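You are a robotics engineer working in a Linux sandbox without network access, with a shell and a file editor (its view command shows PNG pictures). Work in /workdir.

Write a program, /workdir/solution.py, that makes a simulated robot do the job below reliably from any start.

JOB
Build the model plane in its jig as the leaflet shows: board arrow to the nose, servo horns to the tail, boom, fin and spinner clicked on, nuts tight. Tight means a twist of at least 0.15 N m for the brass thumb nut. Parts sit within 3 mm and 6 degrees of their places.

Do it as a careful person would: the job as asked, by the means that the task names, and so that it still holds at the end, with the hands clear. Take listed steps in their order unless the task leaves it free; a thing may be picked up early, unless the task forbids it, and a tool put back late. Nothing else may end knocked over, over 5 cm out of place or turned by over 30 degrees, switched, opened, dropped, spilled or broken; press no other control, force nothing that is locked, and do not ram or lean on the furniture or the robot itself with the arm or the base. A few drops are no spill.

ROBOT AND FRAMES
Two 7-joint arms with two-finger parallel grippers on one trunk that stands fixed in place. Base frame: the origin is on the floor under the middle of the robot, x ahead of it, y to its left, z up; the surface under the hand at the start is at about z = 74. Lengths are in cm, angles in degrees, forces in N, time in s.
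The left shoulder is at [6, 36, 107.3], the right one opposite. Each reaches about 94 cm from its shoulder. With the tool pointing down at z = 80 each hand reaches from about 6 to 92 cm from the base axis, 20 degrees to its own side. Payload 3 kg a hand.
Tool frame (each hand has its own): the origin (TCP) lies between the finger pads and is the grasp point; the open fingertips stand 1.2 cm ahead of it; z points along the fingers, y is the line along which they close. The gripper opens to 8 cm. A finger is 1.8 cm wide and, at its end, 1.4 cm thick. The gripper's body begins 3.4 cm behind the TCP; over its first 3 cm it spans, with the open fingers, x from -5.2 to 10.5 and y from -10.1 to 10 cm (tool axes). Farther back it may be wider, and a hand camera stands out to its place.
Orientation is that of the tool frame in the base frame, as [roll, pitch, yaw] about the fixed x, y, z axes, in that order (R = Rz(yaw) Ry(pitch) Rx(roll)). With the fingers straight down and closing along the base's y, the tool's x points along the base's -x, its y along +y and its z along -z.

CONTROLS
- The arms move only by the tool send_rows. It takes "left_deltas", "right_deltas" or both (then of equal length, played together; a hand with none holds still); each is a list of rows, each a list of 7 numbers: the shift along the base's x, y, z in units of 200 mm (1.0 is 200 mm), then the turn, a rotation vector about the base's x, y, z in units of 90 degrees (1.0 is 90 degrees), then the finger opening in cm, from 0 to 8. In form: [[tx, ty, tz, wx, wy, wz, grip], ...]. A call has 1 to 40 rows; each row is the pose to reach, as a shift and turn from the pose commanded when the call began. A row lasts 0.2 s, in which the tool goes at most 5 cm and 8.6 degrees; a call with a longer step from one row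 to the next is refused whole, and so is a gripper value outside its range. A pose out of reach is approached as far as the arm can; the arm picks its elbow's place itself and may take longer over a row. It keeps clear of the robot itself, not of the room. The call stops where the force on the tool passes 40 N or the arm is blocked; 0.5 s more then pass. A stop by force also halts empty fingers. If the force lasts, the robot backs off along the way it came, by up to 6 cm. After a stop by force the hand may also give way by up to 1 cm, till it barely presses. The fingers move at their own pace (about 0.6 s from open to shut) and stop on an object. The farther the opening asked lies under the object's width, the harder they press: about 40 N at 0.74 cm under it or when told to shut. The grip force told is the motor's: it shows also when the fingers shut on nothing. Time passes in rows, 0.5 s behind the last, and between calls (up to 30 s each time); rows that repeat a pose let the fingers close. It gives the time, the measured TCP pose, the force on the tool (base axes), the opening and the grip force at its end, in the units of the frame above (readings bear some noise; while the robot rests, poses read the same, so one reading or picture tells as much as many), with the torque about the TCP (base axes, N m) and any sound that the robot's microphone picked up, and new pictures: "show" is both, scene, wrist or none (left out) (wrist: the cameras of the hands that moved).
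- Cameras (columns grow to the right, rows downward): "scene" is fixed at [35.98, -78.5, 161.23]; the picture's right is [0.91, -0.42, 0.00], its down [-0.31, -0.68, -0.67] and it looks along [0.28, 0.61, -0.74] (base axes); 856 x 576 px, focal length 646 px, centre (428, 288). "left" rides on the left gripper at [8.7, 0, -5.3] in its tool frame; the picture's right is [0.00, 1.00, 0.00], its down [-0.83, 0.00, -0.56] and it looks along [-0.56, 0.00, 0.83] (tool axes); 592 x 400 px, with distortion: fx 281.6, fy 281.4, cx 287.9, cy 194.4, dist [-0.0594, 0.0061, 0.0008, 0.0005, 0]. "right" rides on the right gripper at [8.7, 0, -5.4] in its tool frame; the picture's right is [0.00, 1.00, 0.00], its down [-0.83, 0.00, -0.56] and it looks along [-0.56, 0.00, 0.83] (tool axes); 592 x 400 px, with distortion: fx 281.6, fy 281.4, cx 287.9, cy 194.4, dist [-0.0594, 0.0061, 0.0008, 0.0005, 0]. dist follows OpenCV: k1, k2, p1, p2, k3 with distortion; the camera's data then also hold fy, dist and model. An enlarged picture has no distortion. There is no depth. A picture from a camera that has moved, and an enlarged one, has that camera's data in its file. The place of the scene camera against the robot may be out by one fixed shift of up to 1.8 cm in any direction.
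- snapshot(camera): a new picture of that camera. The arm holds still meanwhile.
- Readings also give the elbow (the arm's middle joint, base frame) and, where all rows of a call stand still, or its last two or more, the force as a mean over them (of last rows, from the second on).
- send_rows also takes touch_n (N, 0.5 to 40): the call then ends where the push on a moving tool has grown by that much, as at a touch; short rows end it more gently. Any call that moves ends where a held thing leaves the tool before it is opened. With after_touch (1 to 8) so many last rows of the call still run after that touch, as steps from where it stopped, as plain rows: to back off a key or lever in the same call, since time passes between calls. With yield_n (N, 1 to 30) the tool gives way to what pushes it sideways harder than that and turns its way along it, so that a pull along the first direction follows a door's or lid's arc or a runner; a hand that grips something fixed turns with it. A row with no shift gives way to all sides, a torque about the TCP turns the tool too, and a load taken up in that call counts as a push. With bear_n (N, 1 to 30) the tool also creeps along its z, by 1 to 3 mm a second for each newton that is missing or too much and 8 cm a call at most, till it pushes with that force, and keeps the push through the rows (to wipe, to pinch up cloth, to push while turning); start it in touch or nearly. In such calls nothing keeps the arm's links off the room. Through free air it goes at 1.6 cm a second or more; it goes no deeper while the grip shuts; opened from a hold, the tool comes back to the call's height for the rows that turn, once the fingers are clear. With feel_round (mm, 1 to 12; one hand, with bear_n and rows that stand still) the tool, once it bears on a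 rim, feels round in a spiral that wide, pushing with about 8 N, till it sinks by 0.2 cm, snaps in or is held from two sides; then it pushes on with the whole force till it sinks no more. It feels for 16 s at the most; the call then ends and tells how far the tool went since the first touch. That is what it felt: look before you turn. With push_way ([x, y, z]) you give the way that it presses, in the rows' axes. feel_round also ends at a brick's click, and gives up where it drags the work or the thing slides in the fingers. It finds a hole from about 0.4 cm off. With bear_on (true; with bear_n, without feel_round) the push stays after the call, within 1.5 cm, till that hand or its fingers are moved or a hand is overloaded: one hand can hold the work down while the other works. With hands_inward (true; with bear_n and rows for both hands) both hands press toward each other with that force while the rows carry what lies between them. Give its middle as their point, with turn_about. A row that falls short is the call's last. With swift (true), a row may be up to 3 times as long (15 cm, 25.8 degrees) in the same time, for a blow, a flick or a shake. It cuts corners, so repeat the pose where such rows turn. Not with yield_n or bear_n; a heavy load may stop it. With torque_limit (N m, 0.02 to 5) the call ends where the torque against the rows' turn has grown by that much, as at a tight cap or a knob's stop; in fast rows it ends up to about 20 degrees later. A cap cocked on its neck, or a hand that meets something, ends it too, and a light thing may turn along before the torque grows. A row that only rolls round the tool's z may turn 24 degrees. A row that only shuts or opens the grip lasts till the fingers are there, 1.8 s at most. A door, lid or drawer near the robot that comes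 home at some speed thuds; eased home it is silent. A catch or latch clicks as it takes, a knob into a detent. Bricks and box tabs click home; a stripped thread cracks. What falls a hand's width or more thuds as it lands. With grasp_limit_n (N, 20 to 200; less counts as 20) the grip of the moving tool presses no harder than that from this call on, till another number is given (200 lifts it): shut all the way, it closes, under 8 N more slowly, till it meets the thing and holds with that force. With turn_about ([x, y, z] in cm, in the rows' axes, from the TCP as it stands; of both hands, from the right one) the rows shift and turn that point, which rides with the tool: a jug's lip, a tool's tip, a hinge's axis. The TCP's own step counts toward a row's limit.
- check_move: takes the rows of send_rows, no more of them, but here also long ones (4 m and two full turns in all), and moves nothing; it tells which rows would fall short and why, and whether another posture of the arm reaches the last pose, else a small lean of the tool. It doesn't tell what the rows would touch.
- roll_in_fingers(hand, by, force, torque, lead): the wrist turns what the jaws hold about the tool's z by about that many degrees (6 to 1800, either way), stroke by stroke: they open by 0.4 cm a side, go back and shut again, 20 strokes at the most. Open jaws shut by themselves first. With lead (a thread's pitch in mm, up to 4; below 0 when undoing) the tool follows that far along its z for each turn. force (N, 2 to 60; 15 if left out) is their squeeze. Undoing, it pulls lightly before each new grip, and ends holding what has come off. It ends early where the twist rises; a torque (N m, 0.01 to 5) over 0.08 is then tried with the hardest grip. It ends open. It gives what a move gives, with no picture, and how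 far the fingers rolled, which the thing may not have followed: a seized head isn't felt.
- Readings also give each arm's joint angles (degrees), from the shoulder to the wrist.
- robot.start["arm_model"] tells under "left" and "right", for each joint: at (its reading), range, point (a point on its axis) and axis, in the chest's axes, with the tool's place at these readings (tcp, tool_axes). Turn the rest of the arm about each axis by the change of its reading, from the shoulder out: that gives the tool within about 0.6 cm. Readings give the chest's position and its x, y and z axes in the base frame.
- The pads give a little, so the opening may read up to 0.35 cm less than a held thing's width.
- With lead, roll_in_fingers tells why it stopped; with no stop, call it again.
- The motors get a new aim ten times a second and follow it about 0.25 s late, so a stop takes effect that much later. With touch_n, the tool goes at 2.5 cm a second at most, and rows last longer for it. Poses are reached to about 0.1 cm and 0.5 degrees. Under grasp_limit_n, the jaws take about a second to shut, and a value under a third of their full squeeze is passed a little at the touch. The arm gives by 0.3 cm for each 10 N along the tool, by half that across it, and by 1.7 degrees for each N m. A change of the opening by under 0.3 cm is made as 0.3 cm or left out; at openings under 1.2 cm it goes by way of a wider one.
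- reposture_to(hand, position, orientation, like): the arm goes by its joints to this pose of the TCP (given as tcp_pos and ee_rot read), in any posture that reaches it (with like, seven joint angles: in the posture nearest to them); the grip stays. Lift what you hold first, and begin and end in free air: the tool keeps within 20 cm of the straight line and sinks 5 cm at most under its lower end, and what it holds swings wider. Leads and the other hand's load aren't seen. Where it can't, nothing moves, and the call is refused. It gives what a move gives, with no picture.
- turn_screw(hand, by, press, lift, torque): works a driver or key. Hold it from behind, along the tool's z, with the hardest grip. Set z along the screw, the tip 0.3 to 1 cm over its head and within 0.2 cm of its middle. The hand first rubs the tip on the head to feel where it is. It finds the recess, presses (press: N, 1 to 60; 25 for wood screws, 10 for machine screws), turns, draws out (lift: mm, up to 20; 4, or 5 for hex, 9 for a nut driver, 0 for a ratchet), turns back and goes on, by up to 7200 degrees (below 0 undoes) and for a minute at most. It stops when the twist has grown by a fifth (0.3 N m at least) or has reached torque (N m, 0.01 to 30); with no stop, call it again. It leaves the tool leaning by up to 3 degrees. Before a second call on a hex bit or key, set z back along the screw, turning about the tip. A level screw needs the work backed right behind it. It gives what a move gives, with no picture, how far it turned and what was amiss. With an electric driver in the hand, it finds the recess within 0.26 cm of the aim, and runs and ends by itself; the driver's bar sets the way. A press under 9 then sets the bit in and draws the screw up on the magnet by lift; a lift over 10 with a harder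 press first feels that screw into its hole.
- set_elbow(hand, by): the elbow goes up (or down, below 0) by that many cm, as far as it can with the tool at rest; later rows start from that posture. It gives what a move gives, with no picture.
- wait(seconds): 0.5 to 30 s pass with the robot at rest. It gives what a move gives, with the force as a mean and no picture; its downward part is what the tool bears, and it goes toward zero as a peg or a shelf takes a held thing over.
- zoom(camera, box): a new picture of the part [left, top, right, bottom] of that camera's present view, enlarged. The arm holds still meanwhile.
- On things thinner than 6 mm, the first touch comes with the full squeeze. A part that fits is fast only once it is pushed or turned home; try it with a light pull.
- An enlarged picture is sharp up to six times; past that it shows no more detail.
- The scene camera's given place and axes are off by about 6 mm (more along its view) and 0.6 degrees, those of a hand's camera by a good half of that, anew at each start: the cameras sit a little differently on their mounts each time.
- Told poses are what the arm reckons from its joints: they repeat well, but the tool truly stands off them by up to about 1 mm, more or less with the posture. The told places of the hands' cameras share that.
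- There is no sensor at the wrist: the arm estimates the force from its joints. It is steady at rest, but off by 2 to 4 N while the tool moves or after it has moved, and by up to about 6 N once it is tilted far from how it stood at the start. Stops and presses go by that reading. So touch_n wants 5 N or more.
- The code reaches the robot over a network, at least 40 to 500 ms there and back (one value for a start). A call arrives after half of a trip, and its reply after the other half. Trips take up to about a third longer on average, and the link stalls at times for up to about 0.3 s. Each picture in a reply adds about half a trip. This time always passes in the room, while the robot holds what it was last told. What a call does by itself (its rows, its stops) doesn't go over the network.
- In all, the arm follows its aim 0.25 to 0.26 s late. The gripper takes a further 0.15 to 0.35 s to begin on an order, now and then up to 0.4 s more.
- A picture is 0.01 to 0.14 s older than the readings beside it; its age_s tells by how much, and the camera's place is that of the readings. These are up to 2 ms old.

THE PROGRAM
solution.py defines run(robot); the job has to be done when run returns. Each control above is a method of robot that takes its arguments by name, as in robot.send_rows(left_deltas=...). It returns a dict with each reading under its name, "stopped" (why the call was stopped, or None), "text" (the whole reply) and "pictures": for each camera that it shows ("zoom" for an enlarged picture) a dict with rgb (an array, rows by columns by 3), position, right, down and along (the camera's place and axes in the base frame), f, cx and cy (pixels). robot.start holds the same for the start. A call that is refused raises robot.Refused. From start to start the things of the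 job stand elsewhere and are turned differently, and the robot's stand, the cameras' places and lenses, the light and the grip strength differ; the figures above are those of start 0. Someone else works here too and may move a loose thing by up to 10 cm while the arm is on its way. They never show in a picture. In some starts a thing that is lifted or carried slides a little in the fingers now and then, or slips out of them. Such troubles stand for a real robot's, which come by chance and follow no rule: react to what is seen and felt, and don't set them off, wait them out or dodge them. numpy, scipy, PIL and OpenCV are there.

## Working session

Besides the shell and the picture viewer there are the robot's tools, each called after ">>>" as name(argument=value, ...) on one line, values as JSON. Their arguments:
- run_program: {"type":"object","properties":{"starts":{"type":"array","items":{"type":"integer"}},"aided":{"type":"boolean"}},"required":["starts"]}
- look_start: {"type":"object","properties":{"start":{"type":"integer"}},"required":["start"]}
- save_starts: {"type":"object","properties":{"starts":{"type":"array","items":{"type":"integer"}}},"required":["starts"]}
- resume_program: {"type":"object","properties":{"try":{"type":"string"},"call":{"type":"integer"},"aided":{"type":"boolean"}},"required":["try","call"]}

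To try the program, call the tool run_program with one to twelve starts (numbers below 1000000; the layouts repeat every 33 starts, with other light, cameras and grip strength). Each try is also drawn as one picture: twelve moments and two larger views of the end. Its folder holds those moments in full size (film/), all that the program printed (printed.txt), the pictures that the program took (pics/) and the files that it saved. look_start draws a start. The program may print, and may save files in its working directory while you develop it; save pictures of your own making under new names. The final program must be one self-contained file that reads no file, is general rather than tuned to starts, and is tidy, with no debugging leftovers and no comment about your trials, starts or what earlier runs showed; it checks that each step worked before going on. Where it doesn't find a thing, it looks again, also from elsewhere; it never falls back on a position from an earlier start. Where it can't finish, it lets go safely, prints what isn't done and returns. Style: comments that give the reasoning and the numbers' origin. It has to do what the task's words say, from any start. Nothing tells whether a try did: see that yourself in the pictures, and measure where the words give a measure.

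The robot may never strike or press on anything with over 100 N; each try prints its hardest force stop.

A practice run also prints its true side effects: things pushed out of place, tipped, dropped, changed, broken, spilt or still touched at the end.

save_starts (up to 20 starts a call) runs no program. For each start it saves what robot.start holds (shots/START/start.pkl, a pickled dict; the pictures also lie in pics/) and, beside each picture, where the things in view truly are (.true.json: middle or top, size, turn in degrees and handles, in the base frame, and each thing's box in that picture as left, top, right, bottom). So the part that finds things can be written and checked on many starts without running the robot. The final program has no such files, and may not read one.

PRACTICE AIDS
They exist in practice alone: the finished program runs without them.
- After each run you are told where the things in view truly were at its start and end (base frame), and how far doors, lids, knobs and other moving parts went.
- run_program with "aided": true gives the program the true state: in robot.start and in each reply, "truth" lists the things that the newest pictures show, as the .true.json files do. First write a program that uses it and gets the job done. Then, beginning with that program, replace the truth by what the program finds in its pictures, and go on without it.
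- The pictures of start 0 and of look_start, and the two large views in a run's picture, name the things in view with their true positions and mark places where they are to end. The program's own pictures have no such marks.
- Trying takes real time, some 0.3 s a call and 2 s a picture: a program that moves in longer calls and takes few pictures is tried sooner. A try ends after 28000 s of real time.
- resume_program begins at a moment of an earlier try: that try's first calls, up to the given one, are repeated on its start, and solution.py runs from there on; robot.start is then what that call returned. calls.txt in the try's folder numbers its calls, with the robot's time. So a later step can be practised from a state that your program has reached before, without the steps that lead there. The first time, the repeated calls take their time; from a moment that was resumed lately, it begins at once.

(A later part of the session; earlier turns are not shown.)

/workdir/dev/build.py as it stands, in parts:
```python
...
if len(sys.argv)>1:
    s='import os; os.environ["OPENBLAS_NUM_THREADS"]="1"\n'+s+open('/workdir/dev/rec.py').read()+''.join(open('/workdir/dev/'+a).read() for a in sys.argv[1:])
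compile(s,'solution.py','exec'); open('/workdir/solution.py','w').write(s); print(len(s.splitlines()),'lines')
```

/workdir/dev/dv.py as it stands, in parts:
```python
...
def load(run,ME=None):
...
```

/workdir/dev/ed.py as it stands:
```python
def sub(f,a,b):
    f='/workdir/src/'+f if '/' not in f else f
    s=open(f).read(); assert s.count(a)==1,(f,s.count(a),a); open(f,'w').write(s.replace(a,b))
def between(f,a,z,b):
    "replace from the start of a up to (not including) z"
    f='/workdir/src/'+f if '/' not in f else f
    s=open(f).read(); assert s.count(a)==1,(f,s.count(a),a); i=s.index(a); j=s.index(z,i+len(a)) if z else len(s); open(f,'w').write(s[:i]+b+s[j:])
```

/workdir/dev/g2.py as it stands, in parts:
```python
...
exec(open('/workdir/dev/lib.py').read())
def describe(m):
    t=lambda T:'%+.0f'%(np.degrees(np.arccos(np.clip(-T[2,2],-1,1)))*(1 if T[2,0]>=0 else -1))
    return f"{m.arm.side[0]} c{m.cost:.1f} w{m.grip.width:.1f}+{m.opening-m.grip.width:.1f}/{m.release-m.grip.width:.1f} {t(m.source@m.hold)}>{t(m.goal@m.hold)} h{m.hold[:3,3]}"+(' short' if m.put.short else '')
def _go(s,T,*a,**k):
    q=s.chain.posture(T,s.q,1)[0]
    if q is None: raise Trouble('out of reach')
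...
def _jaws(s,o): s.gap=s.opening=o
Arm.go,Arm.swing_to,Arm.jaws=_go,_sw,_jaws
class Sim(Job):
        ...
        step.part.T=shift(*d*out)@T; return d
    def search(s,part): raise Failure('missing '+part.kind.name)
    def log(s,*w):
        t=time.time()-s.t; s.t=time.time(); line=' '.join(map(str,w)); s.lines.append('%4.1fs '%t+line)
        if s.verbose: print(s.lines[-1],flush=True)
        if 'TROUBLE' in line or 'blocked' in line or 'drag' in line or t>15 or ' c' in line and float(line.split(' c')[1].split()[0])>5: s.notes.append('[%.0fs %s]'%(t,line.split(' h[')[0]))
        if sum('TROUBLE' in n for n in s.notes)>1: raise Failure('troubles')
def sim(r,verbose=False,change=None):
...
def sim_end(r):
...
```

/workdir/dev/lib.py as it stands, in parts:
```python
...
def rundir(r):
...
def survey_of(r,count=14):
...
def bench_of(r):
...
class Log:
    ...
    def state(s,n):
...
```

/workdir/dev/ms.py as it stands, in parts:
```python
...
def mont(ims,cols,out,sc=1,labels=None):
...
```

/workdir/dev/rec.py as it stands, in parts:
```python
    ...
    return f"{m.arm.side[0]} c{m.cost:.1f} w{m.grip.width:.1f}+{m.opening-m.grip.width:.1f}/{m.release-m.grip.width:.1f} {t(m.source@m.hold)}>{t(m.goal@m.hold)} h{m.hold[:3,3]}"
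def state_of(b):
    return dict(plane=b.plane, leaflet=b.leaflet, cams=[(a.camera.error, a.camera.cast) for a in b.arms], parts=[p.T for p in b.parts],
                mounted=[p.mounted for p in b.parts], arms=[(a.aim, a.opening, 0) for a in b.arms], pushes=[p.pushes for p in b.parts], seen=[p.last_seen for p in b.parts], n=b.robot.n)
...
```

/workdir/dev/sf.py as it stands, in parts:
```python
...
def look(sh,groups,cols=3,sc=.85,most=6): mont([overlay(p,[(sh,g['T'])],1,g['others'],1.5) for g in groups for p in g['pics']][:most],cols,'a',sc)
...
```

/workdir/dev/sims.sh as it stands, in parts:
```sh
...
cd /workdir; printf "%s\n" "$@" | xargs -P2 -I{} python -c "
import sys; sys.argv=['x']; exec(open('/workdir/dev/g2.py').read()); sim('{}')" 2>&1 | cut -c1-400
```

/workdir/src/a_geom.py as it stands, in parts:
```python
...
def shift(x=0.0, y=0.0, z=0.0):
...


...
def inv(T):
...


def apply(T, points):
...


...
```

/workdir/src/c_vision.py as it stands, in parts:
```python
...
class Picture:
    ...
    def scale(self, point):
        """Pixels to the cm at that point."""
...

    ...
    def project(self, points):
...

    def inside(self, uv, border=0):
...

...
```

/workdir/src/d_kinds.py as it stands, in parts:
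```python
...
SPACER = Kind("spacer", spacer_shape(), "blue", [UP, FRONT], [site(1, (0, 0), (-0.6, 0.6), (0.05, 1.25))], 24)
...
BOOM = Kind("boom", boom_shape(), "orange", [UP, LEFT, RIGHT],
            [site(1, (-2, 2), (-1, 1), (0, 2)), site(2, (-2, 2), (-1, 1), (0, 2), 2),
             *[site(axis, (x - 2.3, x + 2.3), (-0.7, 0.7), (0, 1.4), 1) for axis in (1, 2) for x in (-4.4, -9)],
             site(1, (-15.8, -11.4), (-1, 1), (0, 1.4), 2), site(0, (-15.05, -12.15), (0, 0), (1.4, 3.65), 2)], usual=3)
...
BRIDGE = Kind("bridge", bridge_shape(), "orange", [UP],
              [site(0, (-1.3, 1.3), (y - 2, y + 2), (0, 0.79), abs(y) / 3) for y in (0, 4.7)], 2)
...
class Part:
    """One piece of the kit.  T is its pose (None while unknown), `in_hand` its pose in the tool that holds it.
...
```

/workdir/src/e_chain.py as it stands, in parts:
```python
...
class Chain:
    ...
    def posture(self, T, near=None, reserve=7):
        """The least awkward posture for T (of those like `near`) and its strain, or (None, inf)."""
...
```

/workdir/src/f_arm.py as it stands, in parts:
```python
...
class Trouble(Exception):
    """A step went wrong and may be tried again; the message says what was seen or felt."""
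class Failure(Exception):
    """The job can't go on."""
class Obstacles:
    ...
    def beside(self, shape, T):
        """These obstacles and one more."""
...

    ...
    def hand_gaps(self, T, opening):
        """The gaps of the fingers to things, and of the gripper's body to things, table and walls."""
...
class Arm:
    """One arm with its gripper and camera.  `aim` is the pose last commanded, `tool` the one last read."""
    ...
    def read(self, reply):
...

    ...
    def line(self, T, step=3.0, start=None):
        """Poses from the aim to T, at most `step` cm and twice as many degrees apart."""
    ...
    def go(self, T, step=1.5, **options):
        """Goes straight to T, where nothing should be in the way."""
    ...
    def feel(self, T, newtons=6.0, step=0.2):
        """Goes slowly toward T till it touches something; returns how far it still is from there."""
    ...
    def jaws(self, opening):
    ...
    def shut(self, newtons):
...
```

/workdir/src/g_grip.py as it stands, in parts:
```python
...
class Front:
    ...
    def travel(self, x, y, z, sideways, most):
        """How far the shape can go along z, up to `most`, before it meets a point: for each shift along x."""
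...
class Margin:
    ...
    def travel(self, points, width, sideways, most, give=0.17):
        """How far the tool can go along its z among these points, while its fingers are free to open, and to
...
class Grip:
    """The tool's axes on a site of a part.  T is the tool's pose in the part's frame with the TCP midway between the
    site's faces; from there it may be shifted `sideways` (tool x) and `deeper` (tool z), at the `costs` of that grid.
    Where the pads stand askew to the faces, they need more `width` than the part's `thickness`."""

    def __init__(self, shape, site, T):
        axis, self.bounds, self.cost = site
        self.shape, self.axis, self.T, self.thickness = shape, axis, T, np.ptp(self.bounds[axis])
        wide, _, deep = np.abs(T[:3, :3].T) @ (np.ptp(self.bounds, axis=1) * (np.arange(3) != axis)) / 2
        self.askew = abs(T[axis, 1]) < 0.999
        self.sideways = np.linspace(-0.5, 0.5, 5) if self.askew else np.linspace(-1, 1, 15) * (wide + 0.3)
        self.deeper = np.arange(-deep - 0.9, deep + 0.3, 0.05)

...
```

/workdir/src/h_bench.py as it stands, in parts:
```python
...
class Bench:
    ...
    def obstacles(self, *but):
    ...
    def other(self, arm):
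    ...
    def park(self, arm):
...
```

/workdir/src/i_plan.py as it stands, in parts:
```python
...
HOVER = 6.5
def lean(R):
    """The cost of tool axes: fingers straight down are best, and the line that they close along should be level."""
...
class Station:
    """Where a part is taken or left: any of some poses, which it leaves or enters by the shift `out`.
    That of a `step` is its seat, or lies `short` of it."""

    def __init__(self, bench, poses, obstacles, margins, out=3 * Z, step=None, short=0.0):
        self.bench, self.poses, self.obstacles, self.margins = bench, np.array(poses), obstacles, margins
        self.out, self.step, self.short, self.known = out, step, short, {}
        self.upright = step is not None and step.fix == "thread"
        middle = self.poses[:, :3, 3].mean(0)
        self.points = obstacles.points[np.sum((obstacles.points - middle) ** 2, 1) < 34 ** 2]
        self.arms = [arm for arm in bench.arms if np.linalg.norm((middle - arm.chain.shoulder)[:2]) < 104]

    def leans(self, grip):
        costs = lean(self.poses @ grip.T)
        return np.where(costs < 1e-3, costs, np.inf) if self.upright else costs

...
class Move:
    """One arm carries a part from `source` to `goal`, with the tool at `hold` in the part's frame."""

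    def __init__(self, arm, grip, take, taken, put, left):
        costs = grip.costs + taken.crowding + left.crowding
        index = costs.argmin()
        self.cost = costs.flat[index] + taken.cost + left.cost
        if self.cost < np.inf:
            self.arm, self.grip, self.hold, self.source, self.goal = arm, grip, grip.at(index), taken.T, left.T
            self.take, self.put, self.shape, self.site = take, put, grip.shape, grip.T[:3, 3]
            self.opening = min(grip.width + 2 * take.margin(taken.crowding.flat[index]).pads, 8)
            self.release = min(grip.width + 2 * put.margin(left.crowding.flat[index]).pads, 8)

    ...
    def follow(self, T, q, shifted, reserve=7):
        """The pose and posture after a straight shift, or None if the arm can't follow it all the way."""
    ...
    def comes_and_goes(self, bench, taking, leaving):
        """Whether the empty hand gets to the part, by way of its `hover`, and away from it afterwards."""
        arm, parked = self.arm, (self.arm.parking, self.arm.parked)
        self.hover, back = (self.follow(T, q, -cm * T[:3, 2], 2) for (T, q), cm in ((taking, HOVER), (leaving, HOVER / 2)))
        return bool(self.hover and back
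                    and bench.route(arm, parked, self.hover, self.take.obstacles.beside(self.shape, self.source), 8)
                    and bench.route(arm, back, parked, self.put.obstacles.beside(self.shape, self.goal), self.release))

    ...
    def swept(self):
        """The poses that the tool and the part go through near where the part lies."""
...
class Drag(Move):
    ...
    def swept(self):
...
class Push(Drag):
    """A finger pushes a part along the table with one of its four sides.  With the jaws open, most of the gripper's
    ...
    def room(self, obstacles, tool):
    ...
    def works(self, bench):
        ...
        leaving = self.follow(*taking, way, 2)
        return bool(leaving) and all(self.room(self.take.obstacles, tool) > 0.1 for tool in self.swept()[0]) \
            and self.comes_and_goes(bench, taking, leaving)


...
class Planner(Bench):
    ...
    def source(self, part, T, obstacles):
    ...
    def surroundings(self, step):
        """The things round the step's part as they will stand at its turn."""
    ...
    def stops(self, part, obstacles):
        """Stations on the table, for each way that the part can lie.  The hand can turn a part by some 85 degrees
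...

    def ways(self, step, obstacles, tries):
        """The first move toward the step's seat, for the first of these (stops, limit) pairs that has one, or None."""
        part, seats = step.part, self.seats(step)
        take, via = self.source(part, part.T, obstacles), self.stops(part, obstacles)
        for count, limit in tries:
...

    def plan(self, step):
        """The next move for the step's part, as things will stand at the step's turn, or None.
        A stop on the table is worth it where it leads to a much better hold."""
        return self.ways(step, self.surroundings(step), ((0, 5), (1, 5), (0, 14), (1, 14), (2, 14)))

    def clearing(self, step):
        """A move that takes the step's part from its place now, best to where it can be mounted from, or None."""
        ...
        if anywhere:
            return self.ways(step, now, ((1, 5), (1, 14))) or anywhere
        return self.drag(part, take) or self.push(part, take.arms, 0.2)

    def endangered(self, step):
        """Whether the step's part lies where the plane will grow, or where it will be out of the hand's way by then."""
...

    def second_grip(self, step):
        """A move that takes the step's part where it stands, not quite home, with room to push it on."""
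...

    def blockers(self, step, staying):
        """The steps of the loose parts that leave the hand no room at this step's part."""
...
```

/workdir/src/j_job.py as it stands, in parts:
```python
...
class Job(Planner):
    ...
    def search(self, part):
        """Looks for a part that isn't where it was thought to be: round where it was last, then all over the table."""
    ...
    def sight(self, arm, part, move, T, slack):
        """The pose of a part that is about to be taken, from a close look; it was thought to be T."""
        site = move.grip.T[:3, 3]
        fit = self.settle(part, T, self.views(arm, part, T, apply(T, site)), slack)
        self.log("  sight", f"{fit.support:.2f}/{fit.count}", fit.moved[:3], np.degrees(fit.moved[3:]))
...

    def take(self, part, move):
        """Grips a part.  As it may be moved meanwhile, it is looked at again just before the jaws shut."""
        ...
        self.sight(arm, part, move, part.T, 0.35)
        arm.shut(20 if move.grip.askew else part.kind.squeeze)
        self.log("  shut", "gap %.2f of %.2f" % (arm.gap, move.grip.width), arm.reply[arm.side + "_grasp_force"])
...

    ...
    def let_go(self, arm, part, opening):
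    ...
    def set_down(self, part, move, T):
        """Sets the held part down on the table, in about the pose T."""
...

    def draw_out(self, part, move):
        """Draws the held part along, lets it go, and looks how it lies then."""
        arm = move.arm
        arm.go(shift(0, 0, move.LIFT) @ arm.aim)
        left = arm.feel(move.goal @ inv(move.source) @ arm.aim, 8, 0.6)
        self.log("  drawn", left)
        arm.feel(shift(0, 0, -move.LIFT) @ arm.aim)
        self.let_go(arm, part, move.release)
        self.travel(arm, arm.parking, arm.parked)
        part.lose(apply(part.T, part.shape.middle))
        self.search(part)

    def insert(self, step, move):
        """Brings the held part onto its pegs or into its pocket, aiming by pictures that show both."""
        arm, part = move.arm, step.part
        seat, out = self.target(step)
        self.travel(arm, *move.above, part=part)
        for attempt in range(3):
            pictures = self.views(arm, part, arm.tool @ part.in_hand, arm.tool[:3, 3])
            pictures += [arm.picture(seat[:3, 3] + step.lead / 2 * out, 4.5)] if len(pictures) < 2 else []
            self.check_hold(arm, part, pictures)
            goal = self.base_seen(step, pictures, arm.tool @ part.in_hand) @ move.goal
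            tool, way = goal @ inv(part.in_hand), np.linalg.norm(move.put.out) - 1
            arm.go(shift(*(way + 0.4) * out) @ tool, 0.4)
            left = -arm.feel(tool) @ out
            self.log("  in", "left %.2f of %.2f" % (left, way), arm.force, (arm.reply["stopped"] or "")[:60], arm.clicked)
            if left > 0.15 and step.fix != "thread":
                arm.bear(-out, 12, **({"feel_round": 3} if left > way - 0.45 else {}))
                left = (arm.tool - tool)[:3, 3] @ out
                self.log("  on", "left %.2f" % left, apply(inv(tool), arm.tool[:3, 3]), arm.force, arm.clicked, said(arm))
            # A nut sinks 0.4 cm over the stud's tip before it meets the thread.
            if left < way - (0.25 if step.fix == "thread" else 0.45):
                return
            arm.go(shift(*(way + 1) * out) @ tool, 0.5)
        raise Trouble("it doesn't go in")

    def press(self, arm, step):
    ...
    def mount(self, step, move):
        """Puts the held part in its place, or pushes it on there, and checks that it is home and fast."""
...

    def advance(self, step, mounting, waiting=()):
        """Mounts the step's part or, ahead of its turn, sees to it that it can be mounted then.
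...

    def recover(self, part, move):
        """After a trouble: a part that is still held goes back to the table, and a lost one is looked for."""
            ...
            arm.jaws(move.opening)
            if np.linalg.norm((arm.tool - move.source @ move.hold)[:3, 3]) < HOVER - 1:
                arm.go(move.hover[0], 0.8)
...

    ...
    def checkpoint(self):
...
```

```bash
cd /workdir && python - <<'EOF'
exec(open('dev/ed.py').read())
sub('g_grip.py','''        self.askew = abs(T[axis, 1]) < 0.999
''','''        self.askew, self.ahead = abs(T[axis, 1]) < 0.999, apply(inv(T), shape.points)[:, 2].max()
''')
sub('g_grip.py','''    Where the pads stand askew to the faces, they need more `width` than the part's `thickness`."""''','''    Where the pads stand askew to the faces, they need more `width` than the part's `thickness`.
    The part reaches `ahead` of the TCP by that much."""''')
sub('i_plan.py','''    That of a `step` is its seat, or lies `short` of it."""

    def __init__(self, bench, poses, obstacles, margins, out=3 * Z, step=None, short=0.0):
        self.bench, self.poses, self.obstacles, self.margins = bench, np.array(poses), obstacles, margins
        self.out, self.step, self.short, self.known = out, step, short, {}
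''','''    That of a `step` is its seat, or lies `short` of it.  A part that comes here on an `errand` serves as a stick
    on its way, and has to reach 7 cm ahead of the TCP for that: then the gripper's body passes over the fuselage."""

    def __init__(self, bench, poses, obstacles, margins, out=3 * Z, step=None, short=0.0):
        self.bench, self.poses, self.obstacles, self.margins = bench, np.array(poses), obstacles, margins
        self.out, self.step, self.short, self.errand, self.known = out, step, short, None, {}
''')
sub('i_plan.py','''        costs = lean(self.poses @ grip.T)
''','''        costs = lean(self.poses @ grip.T) + (np.inf if self.errand and grip.ahead < 7 else 0)
''')
sub('i_plan.py','''    """One arm carries a part from `source` to `goal`, with the tool at `hold` in the part's frame."""
''','''    """One arm carries a part from `source` to `goal`, with the tool at `hold` in the part's frame."""

    stick = None
''')
sub('i_plan.py','''self.take.obstacles.beside(self.shape, self.source), 8)''','''self.take.obstacles.beside(self.shape, self.source),
                                    self.opening if self.stick else 8, self.stick)''')
sub('i_plan.py','''self.put.obstacles.beside(self.shape, self.goal), self.release))''','''self.put.obstacles.beside(self.shape, self.goal), self.release, self.stick))''')
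sub('i_plan.py','''    def ways(self, step, obstacles, tries):
        """The first move toward the step's seat, for the first of these (stops, limit) pairs that has one, or None."""
        part, seats = step.part, self.seats(step)
''','''    def ways(self, part, obstacles, seats, tries):
        """The first move toward one of the seats, for the first of these (stops, limit) pairs that has one, or None."""
''')
sub('i_plan.py','self.ways(step, self.surroundings(step), ((0, 5)','self.ways(step.part, self.surroundings(step), self.seats(step), ((0, 5)')
sub('i_plan.py','self.ways(step, now, ((1, 5), (1, 14)))','self.ways(part, now, self.seats(step), ((1, 5), (1, 14)))')
sub('i_plan.py','self.push(part, take.arms, 0.2)','self.push(part, take.arms, 0.33)')
sub('i_plan.py','''    def second_grip(self, step):''','''    def stick_move(self, stick, arm, errand):
        """The next move toward having that long part in this arm's hand as a stick, or None."""
        now = self.obstacles(stick)
        ends = [stop for stop in self.stops(stick, now) if arm in stop.arms]
        for stop in ends:
            stop.arms, stop.errand = [arm], errand
        return self.ways(stick, now, ends, ((0, 14), (1, 14))) if ends else None

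    def second_grip(self, step):''')

between('j_job.py','    def take(self, part, move):','        arm.shut(20 if','''    def close_in(self, arm, tool):
        arm.go(tool @ shift(0, 0, -3.0))
        left = np.linalg.norm(arm.feel(tool, 8, 0.4))
        if left > 0.25:
            raise Trouble(f"the hand touched something {left:.1f} cm early")

    def approach(self, part, move):
        """Brings the open hand to a part.  As that may be moved meanwhile, it is looked at again on the way."""
        arm = move.arm
        self.park(self.other(arm))
        self.travel(arm, *move.hover)
        arm.jaws(move.opening)
        T = self.sight(arm, part, move, move.source, 0.5)
        if isinstance(move, Push):
            T = shift(*apply(T, move.site) - apply(move.source, move.site)) @ move.source
        if min(self.obstacles(part).hand_gaps(T @ move.hold, move.opening)) < -0.1:
            raise Trouble("it lies a little otherwise, and leaves no room for that grip")
        self.close_in(arm, T @ move.hold)

    def take(self, part, move):
        """Grips a part, after a last look just before the jaws shut."""
        arm, site = move.arm, move.site
        self.approach(part, move)
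        self.sight(arm, part, move, part.T, 0.35)
''')
sub('j_job.py','''        site = move.grip.T[:3, 3]
        fit = self.settle''','''        site = move.site
        fit = self.settle''')
between('j_job.py','    def draw_out(self, part, move):','    def insert(','''    def draw_out(self, part, move):
        """Draws the held part along and lets it go.  How it lies then is left to a new look."""
        arm = move.arm
        arm.go(shift(0, 0, move.LIFT) @ arm.aim)
        left = arm.feel(move.goal @ inv(move.source) @ arm.aim, 8, 0.6)
        self.log("  drawn", left)
        arm.feel(shift(0, 0, -move.LIFT) @ arm.aim)
        self.let_go(arm, part, move.release)
        self.park(arm)
        part.lose(apply(part.T, part.shape.middle))

    def shove(self, part, push, stick=None):
        """Pushes a part along, gently, with the finger or stick that stands behind it.  It is left to a new look."""
        arm, start = push.arm, push.arm.aim
        left = arm.feel(push.goal @ inv(push.source) @ start, 8, 0.6)
        self.log("  pushed", left)
        part.T = arm.aim @ inv(start) @ part.T
        try:
            arm.go(shift(*-0.4 * push.way) @ arm.aim, 0.4)
            arm.go(arm.aim @ shift(0, 0, -HOVER / 2), 0.6)
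            self.travel(arm, arm.parking, arm.parked, stick)
        finally:
            part.lose(apply(part.T, part.shape.middle))

    def rake(self, arm, stick, part):
        """Pushes a part out of its corner with the long part that was just taken."""
        self.travel(arm, arm.parking, arm.parked, stick)
        self.check_hold(arm, stick, self.views(arm, stick, arm.tool @ stick.in_hand, arm.tool[:3, 3]))
        push = self.push(part, [arm], 0.25, (stick.shape, stick.in_hand))
        if push:
            self.log(part.kind.name, "rake", describe(push))
            self.travel(arm, *push.hover, part=stick)
            self.close_in(arm, push.source @ push.hold)
            self.shove(part, push, stick)

''')
between('j_job.py','    def advance(self, step','    def recover(','''    def carry_out(self, part, move):
        """Makes a move and returns whether it went well.  If not, it gets to a state that the job can go on from."""
        self.log(part.kind.name, "mount" if move.put.step else "stick" if move.put.errand else type(move).__name__.lower(), describe(move))
        try:
            if isinstance(move, Push):
                self.approach(part, move)
                self.shove(part, move)
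            else:
                self.take(part, move)
                if move.put.step:
                    self.mount(move.put.step, move)
                elif isinstance(move, Drag):
                    self.draw_out(part, move)
                else:
                    if move.put.errand:
                        part.T = move.goal
                        self.rake(move.arm, part, move.put.errand)
                    self.set_down(part, move, move.goal)
            self.checkpoint()
            return True
        except Trouble as trouble:
            print(f"{part.kind.name}: {trouble}")
            self.log("  TROUBLE", trouble)
            self.troubles += 1
            self.recover(part, move)
            self.checkpoint()
            return False

    def free(self, step, waiting):
        """Does something for a part that the hand can't get at: moves a neighbour away, or else pushes it with the
        boom or the bridge, or else with a finger that has very little room.  Returns whether there was a way."""
        part = step.part
        for blocker in self.blockers(step, waiting):
            self.log(step.kind.name, "blocked by", blocker.kind.name)
            self.advance(blocker, False, (*waiting, step))
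            return True
        arms = sorted(self.arms, key=lambda arm: np.linalg.norm(arm.chain.shoulder - part.T[:3, 3]))
        sticks = [other for kind in (BOOM, BRIDGE) for other in self.parts if other.kind is kind and other is not part and not other.mounted]
        for arm, stick in itertools.product(arms, sticks):
            for _ in range(4):
                if stick.T is None:
                    self.search(stick)
                move = self.stick_move(stick, arm, part)
                went = move and self.carry_out(stick, move)
                if part.T is None:
                    return True
                if not move or went and move.put.errand:
                    break
        push = self.push(part, arms, 0.15)
        if push:
            self.carry_out(part, push)
        return bool(push)

    def advance(self, step, mounting, waiting=()):
        """Mounts the step's part or, ahead of its turn, sees to it that it can be mounted then.
        If other steps are `waiting` for the room that the part takes up, it only goes out of their way."""
        part = step.part
        for _ in range(14):
            for lost in [other for other in self.parts if other.T is None]:
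                self.search(lost)
            if not (mounting or waiting or self.endangered(step)):
                return
            # What doesn't go home when it is pushed on twice is taken out and put in anew.
            move = part.pushes in (1, 2) and self.second_grip(step)
            if not move:
                part.pushes = 0
                move = mounting and self.plan(step) or self.clearing(step)
            if not move:
                if not self.free(step, waiting):
                    raise Failure(f"the {part.kind.name} lies where no hand can take it")
            elif self.carry_out(part, move) and (part.mounted or waiting):
                return
        raise Failure(f"the {part.kind.name} gave trouble time after time")

''')
sub('j_job.py','''            if np.linalg.norm((arm.tool - move.source @ move.hold)[:3, 3]) < HOVER - 1:''','''            if np.linalg.norm((arm.tool - move.source @ move.hold)[:3, 3]) < HOVER - 1:''')

# dev helpers
new='''def describe(m):
    t=lambda T:'%+.0f'%(np.degrees(np.arccos(np.clip(-T[2,2],-1,1)))*(1 if T[2,0]>=0 else -1))
    if isinstance(m,Push): return f"{m.arm.side[0]} c{m.cost:.1f} {m.side.astype(int)} {m.numbers.round(1)}"
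    return f"{m.arm.side[0]} c{m.cost:.1f} w{m.grip.width:.1f}+{m.opening-m.grip.width:.1f}/{m.release-m.grip.width:.1f} {t(m.source@m.hold)}>{t(m.goal@m.hold)} h{m.hold[:3,3]}"+(' short' if m.put.short else '')+(f" by {(m.goal-m.source)[:2,3]}" if isinstance(m,Drag) else '')
'''
between('dev/rec.py','def describe(m):','def state_of',new)
between('dev/g2.py','def describe(m):','def _go',new)
between('dev/g2.py','Arm.go,Arm.swing_to','    def insert(','''def _feel(s,T,*a): _go(s,T); return np.zeros(3)
def _shut(s,n): s.gap=s.opening=s.expect; s.reply={s.side+'_grasp_force':0}
Arm.go,Arm.swing_to,Arm.jaws,Arm.feel,Arm.shut=_go,_sw,_jaws,_feel,_shut
_lose=Part.lose
def lose(s,near): s.true=s.T; _lose(s,near)
Part.lose=lose
class Sim(Job):
    def views(s,*a): return []
    def check_hold(s,*a): pass
    def sight(s,arm,part,move,T,slack):
        if not isinstance(move,Push): arm.expect=move.grip.thickness-.05
        s.n+=slack==.5; return T
    def draw_out(s,part,move):
        Job.draw_out(s,part,move); part.true=move.goal@inv(move.source)@(move.turned if s.n%2 else move.source)
''')
sub('dev/g2.py',"    def search(s,part): raise Failure('missing '+part.kind.name)","""    def search(s,part):
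        if getattr(part,'true',None) is None: raise Failure('missing '+part.kind.name)
        part.T=part.true""")
sub('dev/g2.py',"""        t=time.time()-s.t; s.t=time.time(); line""","""        if w[0].startswith('  ') and 'TROUBLE' not in w[0]: return
        t=time.time()-s.t; s.t=time.time(); line""")
sub('dev/g2.py',"or 'drag' in line or t>15","or any(k in line for k in ('drag','push','stick','rake')) or t>25")
sub('dev/g2.py',"line.split(' h[')[0]","' '.join(line.split(' w')[0].split(' [')[0].split()[:6])")
EOF
cat > dev/p3.py <<'EOF'
exec(open('/workdir/dev/g2.py').read())
def ch(b):
    s=[x for x in b.steps if x.kind is SPACER][0]; s.part.T=b.plane@shift(*eval(sys.argv[2]),0); b.steps=b.steps
    b.build=lambda: b.advance(s,True)
sim(sys.argv[1],True,ch)
EOF
(python dev/p3.py 031_start35 "3,6" > /tmp/a.txt 2>&1 &  python dev/p3.py 032_start49 "(-1.6),6" > /tmp/b.txt 2>&1; wait); cat /tmp/a.txt /tmp/b.txt | cut -c1-200
```

```text
40.3s boom move r c5.4 w2.9+0.6/0.7 +20>+20 h[-13.6    0.65   3.32]
 0.7s boom stick r c2.5 w1.4+1.2/0.7 +40>+40 h[-10.06   0.7    0.7 ]
44.5s boom stick l c2.5 w1.4+1.2/0.7 +40>+40 h[-10.06   0.7    0.7 ]
031_start35 148s 3 moves FAIL the spacer lies where no hand can take it [40s boom move r c5.4] [1s boom stick r c2.5] [45s boom stick l c2.5]
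37.1s boom move l c1.3 w2.0+1.2/0.7 +30>+30 h[-1.65  0.    1.68]
 0.9s boom stick r c1.0 w2.0+1.2/0.7 -30>-30 h[0.38 0.   1.66]
28.8s boom stick l c0.8 w2.0+1.2/0.7 -30>-30 h[0.38 0.   1.66]
032_start49 103s 3 moves FAIL the spacer lies where no hand can take it [37s boom move l c1.3] [1s boom stick r c1.0] [29s boom stick l c0.8]
```

```bash
cd /workdir && cat > dev/p4.py <<'EOF'
exec(open('/workdir/dev/g2.py').read())
b=sim_end(sys.argv[1]); part=[x for x in b.steps if x.kind is SPACER][0].part; boom=next(p for p in b.parts if p.kind is BOOM); b.log=print
for arm in b.arms:
    m=b.stick_move(boom,arm,part); print(describe(m), m.grip.ahead); arm.gap=m.grip.width
    ow=Push.works
    def w(s,bench):
        start, way = s.source @ s.hold, (s.goal - s.source)[:3, 3]
        taking = start, s.arm.chain.posture(start, reserve=2)[0]; leaving = s.follow(*taking, way, 2)
        r=ow(s,bench); print('   ',describe(s),taking[1],bool(leaving),round(min(s.room(s.take.obstacles, t) for t in s.swept()[0]),2),getattr(s,'hover',0) is not None,r); return r
    Push.works=w; b.push(part,[arm],.25,(boom.shape,inv(m.hold))); Push.works=ow
EOF
(python dev/p4.py 031_start35 > /tmp/a.txt 2>&1 &  python dev/p4.py 032_start49 > /tmp/b.txt 2>&1; wait); cat /tmp/a.txt /tmp/b.txt | sed 's/np.float64//g; s/array//g; s/[()]//g'| cut -c1-200
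```

```text
l c2.5 w1.4+1.2/0.7 +40>+40 h[-10.06   0.7    0.7 ] 7.83670814967091
  pushes [2.0, 0.05, 2.0, 0.09, 1.8, 0.12, 1.8, 0.08, 0.7, -0.15]
r c2.5 w1.4+1.2/0.7 +40>+40 h[-10.06   0.7    0.7 ] 7.83670814967091
  pushes [4.6, 0.25, 4.4, 0.24, 4.2, 0.14, 3.0, 0.05, 2.7, 0.01]
l c0.8 w2.0+1.2/0.7 -30>-30 h[0.38 0.   1.66] 8.766025403784438
  pushes [0.9, 0.04, -0.1, -0.01, -0.7, -0.13, -2.8, -0.44, -3.6, -0.45]
r c0.7 w2.0+1.2/0.7 -30>-30 h[0.38 0.   1.66] 8.766025403784438
  pushes [-4.4, -0.35, -5.7, -0.63, -5.8, -0.72, -6.0, -0.75, -6.1, -0.64]
```

```bash
cd /workdir && python - <<'EOF'
exec(open('dev/ed.py').read())
sub('j_job.py','self.push(part, [arm], 0.25, (stick','self.push(part, [arm], 0.05, (stick')
sub('j_job.py','self.push(part, arms, 0.15)','self.push(part, arms, 0.12)')
sub('i_plan.py','all(self.room(self.take.obstacles, tool) > 0.1 for tool in self.swept()[0])','all(self.room(self.take.obstacles, tool) > 0.04 for tool in self.swept()[0])')
EOF
( (python dev/p3.py 031_start35 "6,6"; python dev/p3.py 031_start35 "(-4),6") > /tmp/a.txt 2>&1 &  (python dev/p3.py 032_start49 "(-4),6";python dev/p3.py 032_start49 "4,7") > /tmp/b.txt 2>&1; wait); cat /tmp/a.txt /tmp/b.txt | cut -c1-150
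```

```text
42.3s boom move r c5.4 w2.9+0.6/0.7 +20>+20 h[-13.6    0.65   3.32]
 0.6s boom stick r c2.5 w1.4+1.2/0.7 +40>+40 h[-10.06   0.7    0.7 ]
33.9s spacer rake r c2.7 [-1  0  0] [-82.7   5.3 -22.9   3.2   0.2   0.4  10. ]
 1.8s spacer mount r c3.5 w1.2+0.6/0.2 +20>+20 h[0.16 0.   1.72]
031_start35 79s 3 moves ok [42s boom move r c5.4] [1s boom stick r c2.5] [34s spacer rake r c2.7]
54.0s boom move r c5.4 w2.9+0.6/0.7 +20>+20 h[-13.6    0.65   3.32]
 1.3s boom stick l c2.5 w1.4+1.2/0.7 +40>+40 h[-10.06   0.7    0.7 ]
38.4s spacer rake l c2.1 [-1  0  0] [59.8 11.7  8.7  1.3  0.8 -0.4  6.8]
21.7s spacer push l c1.8 [-1  0  0] [ 3.4 13.   9.7 -3.8  0.6 -0.4  4.1]
 1.4s spacer mount l c1.4 w1.2+1.2/0.2 -0>-0 h[0.3  0.   1.55]
031_start35 117s 4 moves ok [54s boom move r c5.4] [1s boom stick l c2.5] [38s spacer rake l c2.1] [22s spacer push l c1.8]
37.5s boom stick l c3.4 w2.0+1.2/0.7 +30>+30 h[-13.74   0.     1.67]
18.2s spacer rake l c1.7 [-1  0  0] [66.2  4.  12.2 -0.   0.7 -0.4  4.8]
16.1s spacer push l c1.5 [-1  0  0] [-4.6 19.7 -2.  -4.   0.3 -0.2  4.1]
 6.7s spacer blocked by bridge
 1.7s bridge move l c3.4 w2.6+1.2/0.7 -10>-10 h[0.   5.85 1.55]
 1.8s spacer mount l c2.2 w1.2+1.2/0.2 +20>+20 h[0.36 0.   1.65]
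032_start49 83s 4 moves ok [38s boom stick l c3.4] [18s spacer rake l c1.7] [16s spacer push l c1.5] [7s spacer blocked by bridge]
47.9s boom move l c1.3 w2.0+1.2/0.7 +30>+30 h[-1.65  0.    1.68]
 1.2s boom stick r c1.0 w2.0+1.2/0.7 -30>-30 h[0.38 0.   1.66]
32.2s spacer rake r c2.0 [1 0 0] [100.1  -0.4  16.2  -3.9   0.9   0.4   5. ]
 1.6s spacer mount r c3.5 w1.2+0.6/0.2 +20>+20 h[0.23 0.   1.7 ]
032_start49 84s 3 moves ok [48s boom move l c1.3] [1s boom stick r c1.0] [32s spacer rake r c2.0]
```

```bash
cd /workdir && grep -H spinner runs/032_start{47,48,50,51,53}/log.txt | cut -c1-150; cat src/d_find.py; python - <<'EOF'
import json,glob
for l in (15,17):
    for f in sorted(glob.glob(f'/workdir/shots/{l}/pics/*.true.json')):
        d=json.load(open(f)); th=d if isinstance(d,list) else d.get('things',d)
        print(l,f[-20:],[ (t['name'],t['centre']) for t in th if 'spinner' in t['name']])
EOF
```

```text
runs/032_start47/log.txt:30 spinner            merit 0.92 0.70/0.89 0.69/0.54 0.70/0.55 0.75/0.58 [  73.94  -10.62   75.08  180.     85.34 -108.16]
runs/032_start48/log.txt:30 spinner            merit 0.25 0.64/0.78 [  54.76  -48.33   75.17 -180.     82.9   114.55]
runs/032_start48/log.txt:30 spinner            merit 0.05 0.73/0.80 [101.65  12.05  74.06   0.6    0.88  32.39]
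runs/032_start48/log.txt:30 spinner            merit 0.03 0.58/0.42 [  47.55  -35.98   74.08  -14.65   -3.67 -141.1 ]
runs/032_start50/log.txt:30 spinner            merit 0.64 0.77/0.85 0.73/0.72 [ 81.42 -42.9   75.32 180.    82.68 -61.97]
runs/032_start51/log.txt:30 spinner            merit 1.09 0.86/0.84 0.74/0.49 0.73/0.55 0.72/0.51 0.81/0.56 [ 52.42 -11.47  75.22 180.    83.31  66.86
runs/032_start53/log.txt:30 spinner            merit 1.24 0.83/0.81 0.75/0.51 0.81/0.47 [ 54.     0.92  75.42 180.    81.82 -37.77]
runs/032_start53/log.txt:30 spinner            merit 0.09 0.79/0.00 0.80/0.00 0.79/0.00 [  20.6   -57.78   75.34 -180.     83.    -74.43]


# ----------------------------------------------------------------------------------------------
# Finding things by their colours.
# ----------------------------------------------------------------------------------------------

class View:
    """A picture's colours, with the pixels struck out that known things cover."""

    def __init__(self, picture, known):
        self.picture = picture
        self.hidden = picture.covered([*known, *picture.hand], 2)
        self.paints = np.array(list(picture.paints(self.hidden).values()))

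    def strike(self, shape, T):
        self.hidden |= self.picture.covered([(shape, T)], 2)

    def sample(self, paint, points):
        """How well the pixels at these points agree with the paints of these numbers, and whether they are in view."""
        T = self.picture.T.astype(points.dtype)
        uv = self.picture.pixels((points - T[:3, 3]) @ T[:3, :3])
        inside = self.picture.inside(uv)
        u, v = np.where(inside, np.moveaxis(uv, -1, 0) + 0.5, 0).astype(int)
        seen = inside & ~self.hidden[v, u]
        return seen * self.paints[paint, v, u] / np.float32(255), seen

    def blobs(self, paint, z, area):
        """The patches of that paint, taken to lie at height z: how unlike the area (cm2) each is, and its middle."""
        mask = (self.paints[list(PAINTS).index(paint)] > 127) & ~self.hidden
        _, _, stats, centres = cv2.connectedComponentsWithStats(mask.astype(np.uint8))
        points = self.picture.on_level(centres[1:], z)
        depth = np.maximum(apply(inv(self.picture.T), points)[:, 2], 1)
        unlike = np.abs(np.log(stats[1:, cv2.CC_STAT_AREA] * (depth / self.picture.f) ** 2 / area))
        return [blob for blob in zip(unlike, points) if blob[0] < 2.3]


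class Pattern:
    """Coloured spots on a shape in one way of lying, to be laid over views.  It is anchored at the middle of its
    `key` paint, or of the patch on one `side` where that paint shows as two."""

    def __init__(self, shape, rest, key, spots=350, side=0):
        area = sum(solid.hull.area for solid in shape.solids)
        points, normals, paints = shape.surface(np.sqrt(area / spots))
        sky = apply(inv(rest), [*ring(0, 0, 40, 28, 6), (0, 0, 50)])
        open_sky = np.mean([~shape.hides(eye, points + 0.02 * normals) for eye in sky], 0)
        points, normals = apply(rest, points), normals @ rest[:3, :3].T
        keep = np.array([paint in PAINTS for paint in paints]) & (open_sky > 0.2)
        self.points, self.normals = points[keep], normals[keep]
        self.paint = np.array([list(PAINTS).index(paint) for paint in paints[keep]])
        # Open faces show their paint best, and a small patch of another paint tells more than its size.
        self.weight = open_sky[keep] ** 2
        self.weight /= np.sqrt(np.bincount(self.paint, self.weight))[self.paint]
        self.weight /= self.weight.sum()
        keyed = (paints[keep] == key) * (np.clip(self.normals[:, 2], 0, 1) + 0.1) * open_sky[keep] \
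            * (side * self.points[:, 1] >= 0)
        self.shape, self.rest, self.key, self.shows = shape, rest, key, keyed.any()
        if self.shows:
            self.anchor, self.area = keyed @ self.points / keyed.sum(), keyed.sum() * area / spots

    def placed(self, x, y, z, yaw):
        return shift(x, y, z) @ turn(Z, np.degrees(yaw)) @ shift(*-self.anchor[:2]) @ self.rest

    def agreement(self, views, trials, z):
        """For rows of (x, y, yaw): the weight of the spots that show their paint, and of those that show at all."""
        R = spin(Z, trials[:, 2]).astype(np.float32)
        points = (self.points - (*self.anchor[:2], -z)).astype(np.float32) @ R.swapaxes(1, 2)
        points[..., :2] += trials[:, None, :2]
        normals = self.normals.astype(np.float32) @ R.swapaxes(1, 2)
        right, seen = np.zeros((2, len(trials)))
        for view in views:
            facing = (normals @ unit(view.picture.eye - points.mean(1)).astype(np.float32)[..., None])[..., 0]
            weight = self.weight * np.maximum(facing, 0)
            agree, shows = view.sample(self.paint, points)
            right += np.sum(weight * agree, 1)
            seen += np.sum(weight * shows, 1)
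        return right, seen

    def search(self, views, seed, z, yaws):
        """The best places near the seed, each turned another way: (merit, share of the spots that agree, pose)."""
        at = np.r_[seed[:2], z + self.anchor[2]]
        views = [v for v in views if v.picture.inside(v.picture.project(at), -40)]
        trials = np.c_[np.tile(seed[:2], (len(yaws), 1)), yaws]
        right, seen = self.agreement(views, trials, z)
        merit = right - 0.5 * seen
        peaks = np.flatnonzero((merit >= np.roll(merit, 1)) & (merit >= np.roll(merit, -1)) & (right > 0.3 * seen))
        steps = np.array(list(itertools.product((0, -1, 1), repeat=3)), float)
        radius = np.linalg.norm(self.points - self.anchor, axis=1).max()
        found = []
        for best in trials[peaks[np.argsort(-merit[peaks])[:3]]]:
            for step in min(0.25 * radius, 1.2) * np.array([1, 1, 0.7, 0.5, 0.3, 0.2, 0.1]):
                near = best + steps * (step, step, step / radius)
                right, seen = self.agreement(views, near, z)
                i = np.argmax(right - 0.5 * seen)
                best = near[i]
            found.append((right[i] - 0.5 * seen[i], right[i] / (seen[i] + 0.03), self.placed(*best[:2], z, best[2])))
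        return found


def candidates(patterns, views, z, allowed):
    """Places on the level z where one of the patterns fits the views, best first."""
    found = []
    for pattern in patterns:
        seeds = []
        blobs = [blob for view in views for blob in view.blobs(pattern.key, z + pattern.anchor[2], pattern.area)]
        for _, point in sorted(blobs, key=lambda blob: blob[0]):
            if allowed(point) and all(np.linalg.norm(point - seed) > 0.5 + 0.2 * pattern.shape.radius for seed in seeds):
                seeds.append(point)
        for seed in seeds[:12]:
            found += pattern.search(views, seed, z, np.radians(np.arange(0, 360, 10)))
    return sorted(found, key=lambda f: -f[0])
15 s/000_left.true.json []
15 /000_right.true.json []
15 /000_scene.true.json []
17 s/000_left.true.json []
17 /000_right.true.json []
17 /000_scene.true.json []
```

```bash
cd /workdir && cat > dev/k7.py <<'EOF'
"crops of the survey round a base-frame point"
exec(open('/workdir/dev/lib.py').read())
r=sys.argv[1]; b,first,P=survey_of(r); S=pickle.load(open(rundir(r)+'/state.pkl','rb'))
for a,(e,c) in zip(b.arms,S['cams']): a.camera.error,a.camera.cast=e,c
ims=[]
for pt in sys.argv[2:]:
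    pt=np.array(eval(pt),float); k=0
    for p in sorted(P,key=lambda p:-p.scale(pt)):
        uv=p.project(pt)
        if p.inside(uv,-5) and k<4:
            k+=1; ims.append(cv2.resize(cv2.getRectSubPix(p.rgb,(70,70),tuple(map(float,uv))),None,fx=3,fy=3,interpolation=cv2.INTER_CUBIC))
mont(ims,8,'a',1)
EOF
python dev/k7.py 032_start48 "54.8,-48.3,75" "101.65,12.05,75"; cp view/a.png view/b.png; python dev/k7.py 032_start50 "81.4,-42.9,75" ; python - <<'EOF'
import cv2,numpy as np
a,b=cv2.imread('/workdir/view/b.png'),cv2.imread('/workdir/view/a.png'); W=max(a.shape[1],b.shape[1])
cv2.imwrite('/workdir/view/a.png',np.vstack([np.pad(x,((0,0),(0,W-x.shape[1]),(0,0))) for x in (a,b)]))
EOF
grep -c . runs/032_start50/log.txt; python - <<'EOF'
exec(open('/workdir/dev/lib.py').read())
b=bench_of('032_start50'); print([(p.kind.name[:6],apply(inv(b.plane),p.T[:3,3])[:2].round()) for p in b.parts if np.abs(apply(inv(b.plane),p.T[:3,3])[1])<8])
EOF
```

```text
28
[('red-ti', array([32.,  8.])), ('green-', array([23., -5.])), ('boom', array([-33.,   5.])), ('batter', array([-55.,  -7.])), ('propel', array([-7.,  2.])), ('spacer', array([-7., -6.]))]
```

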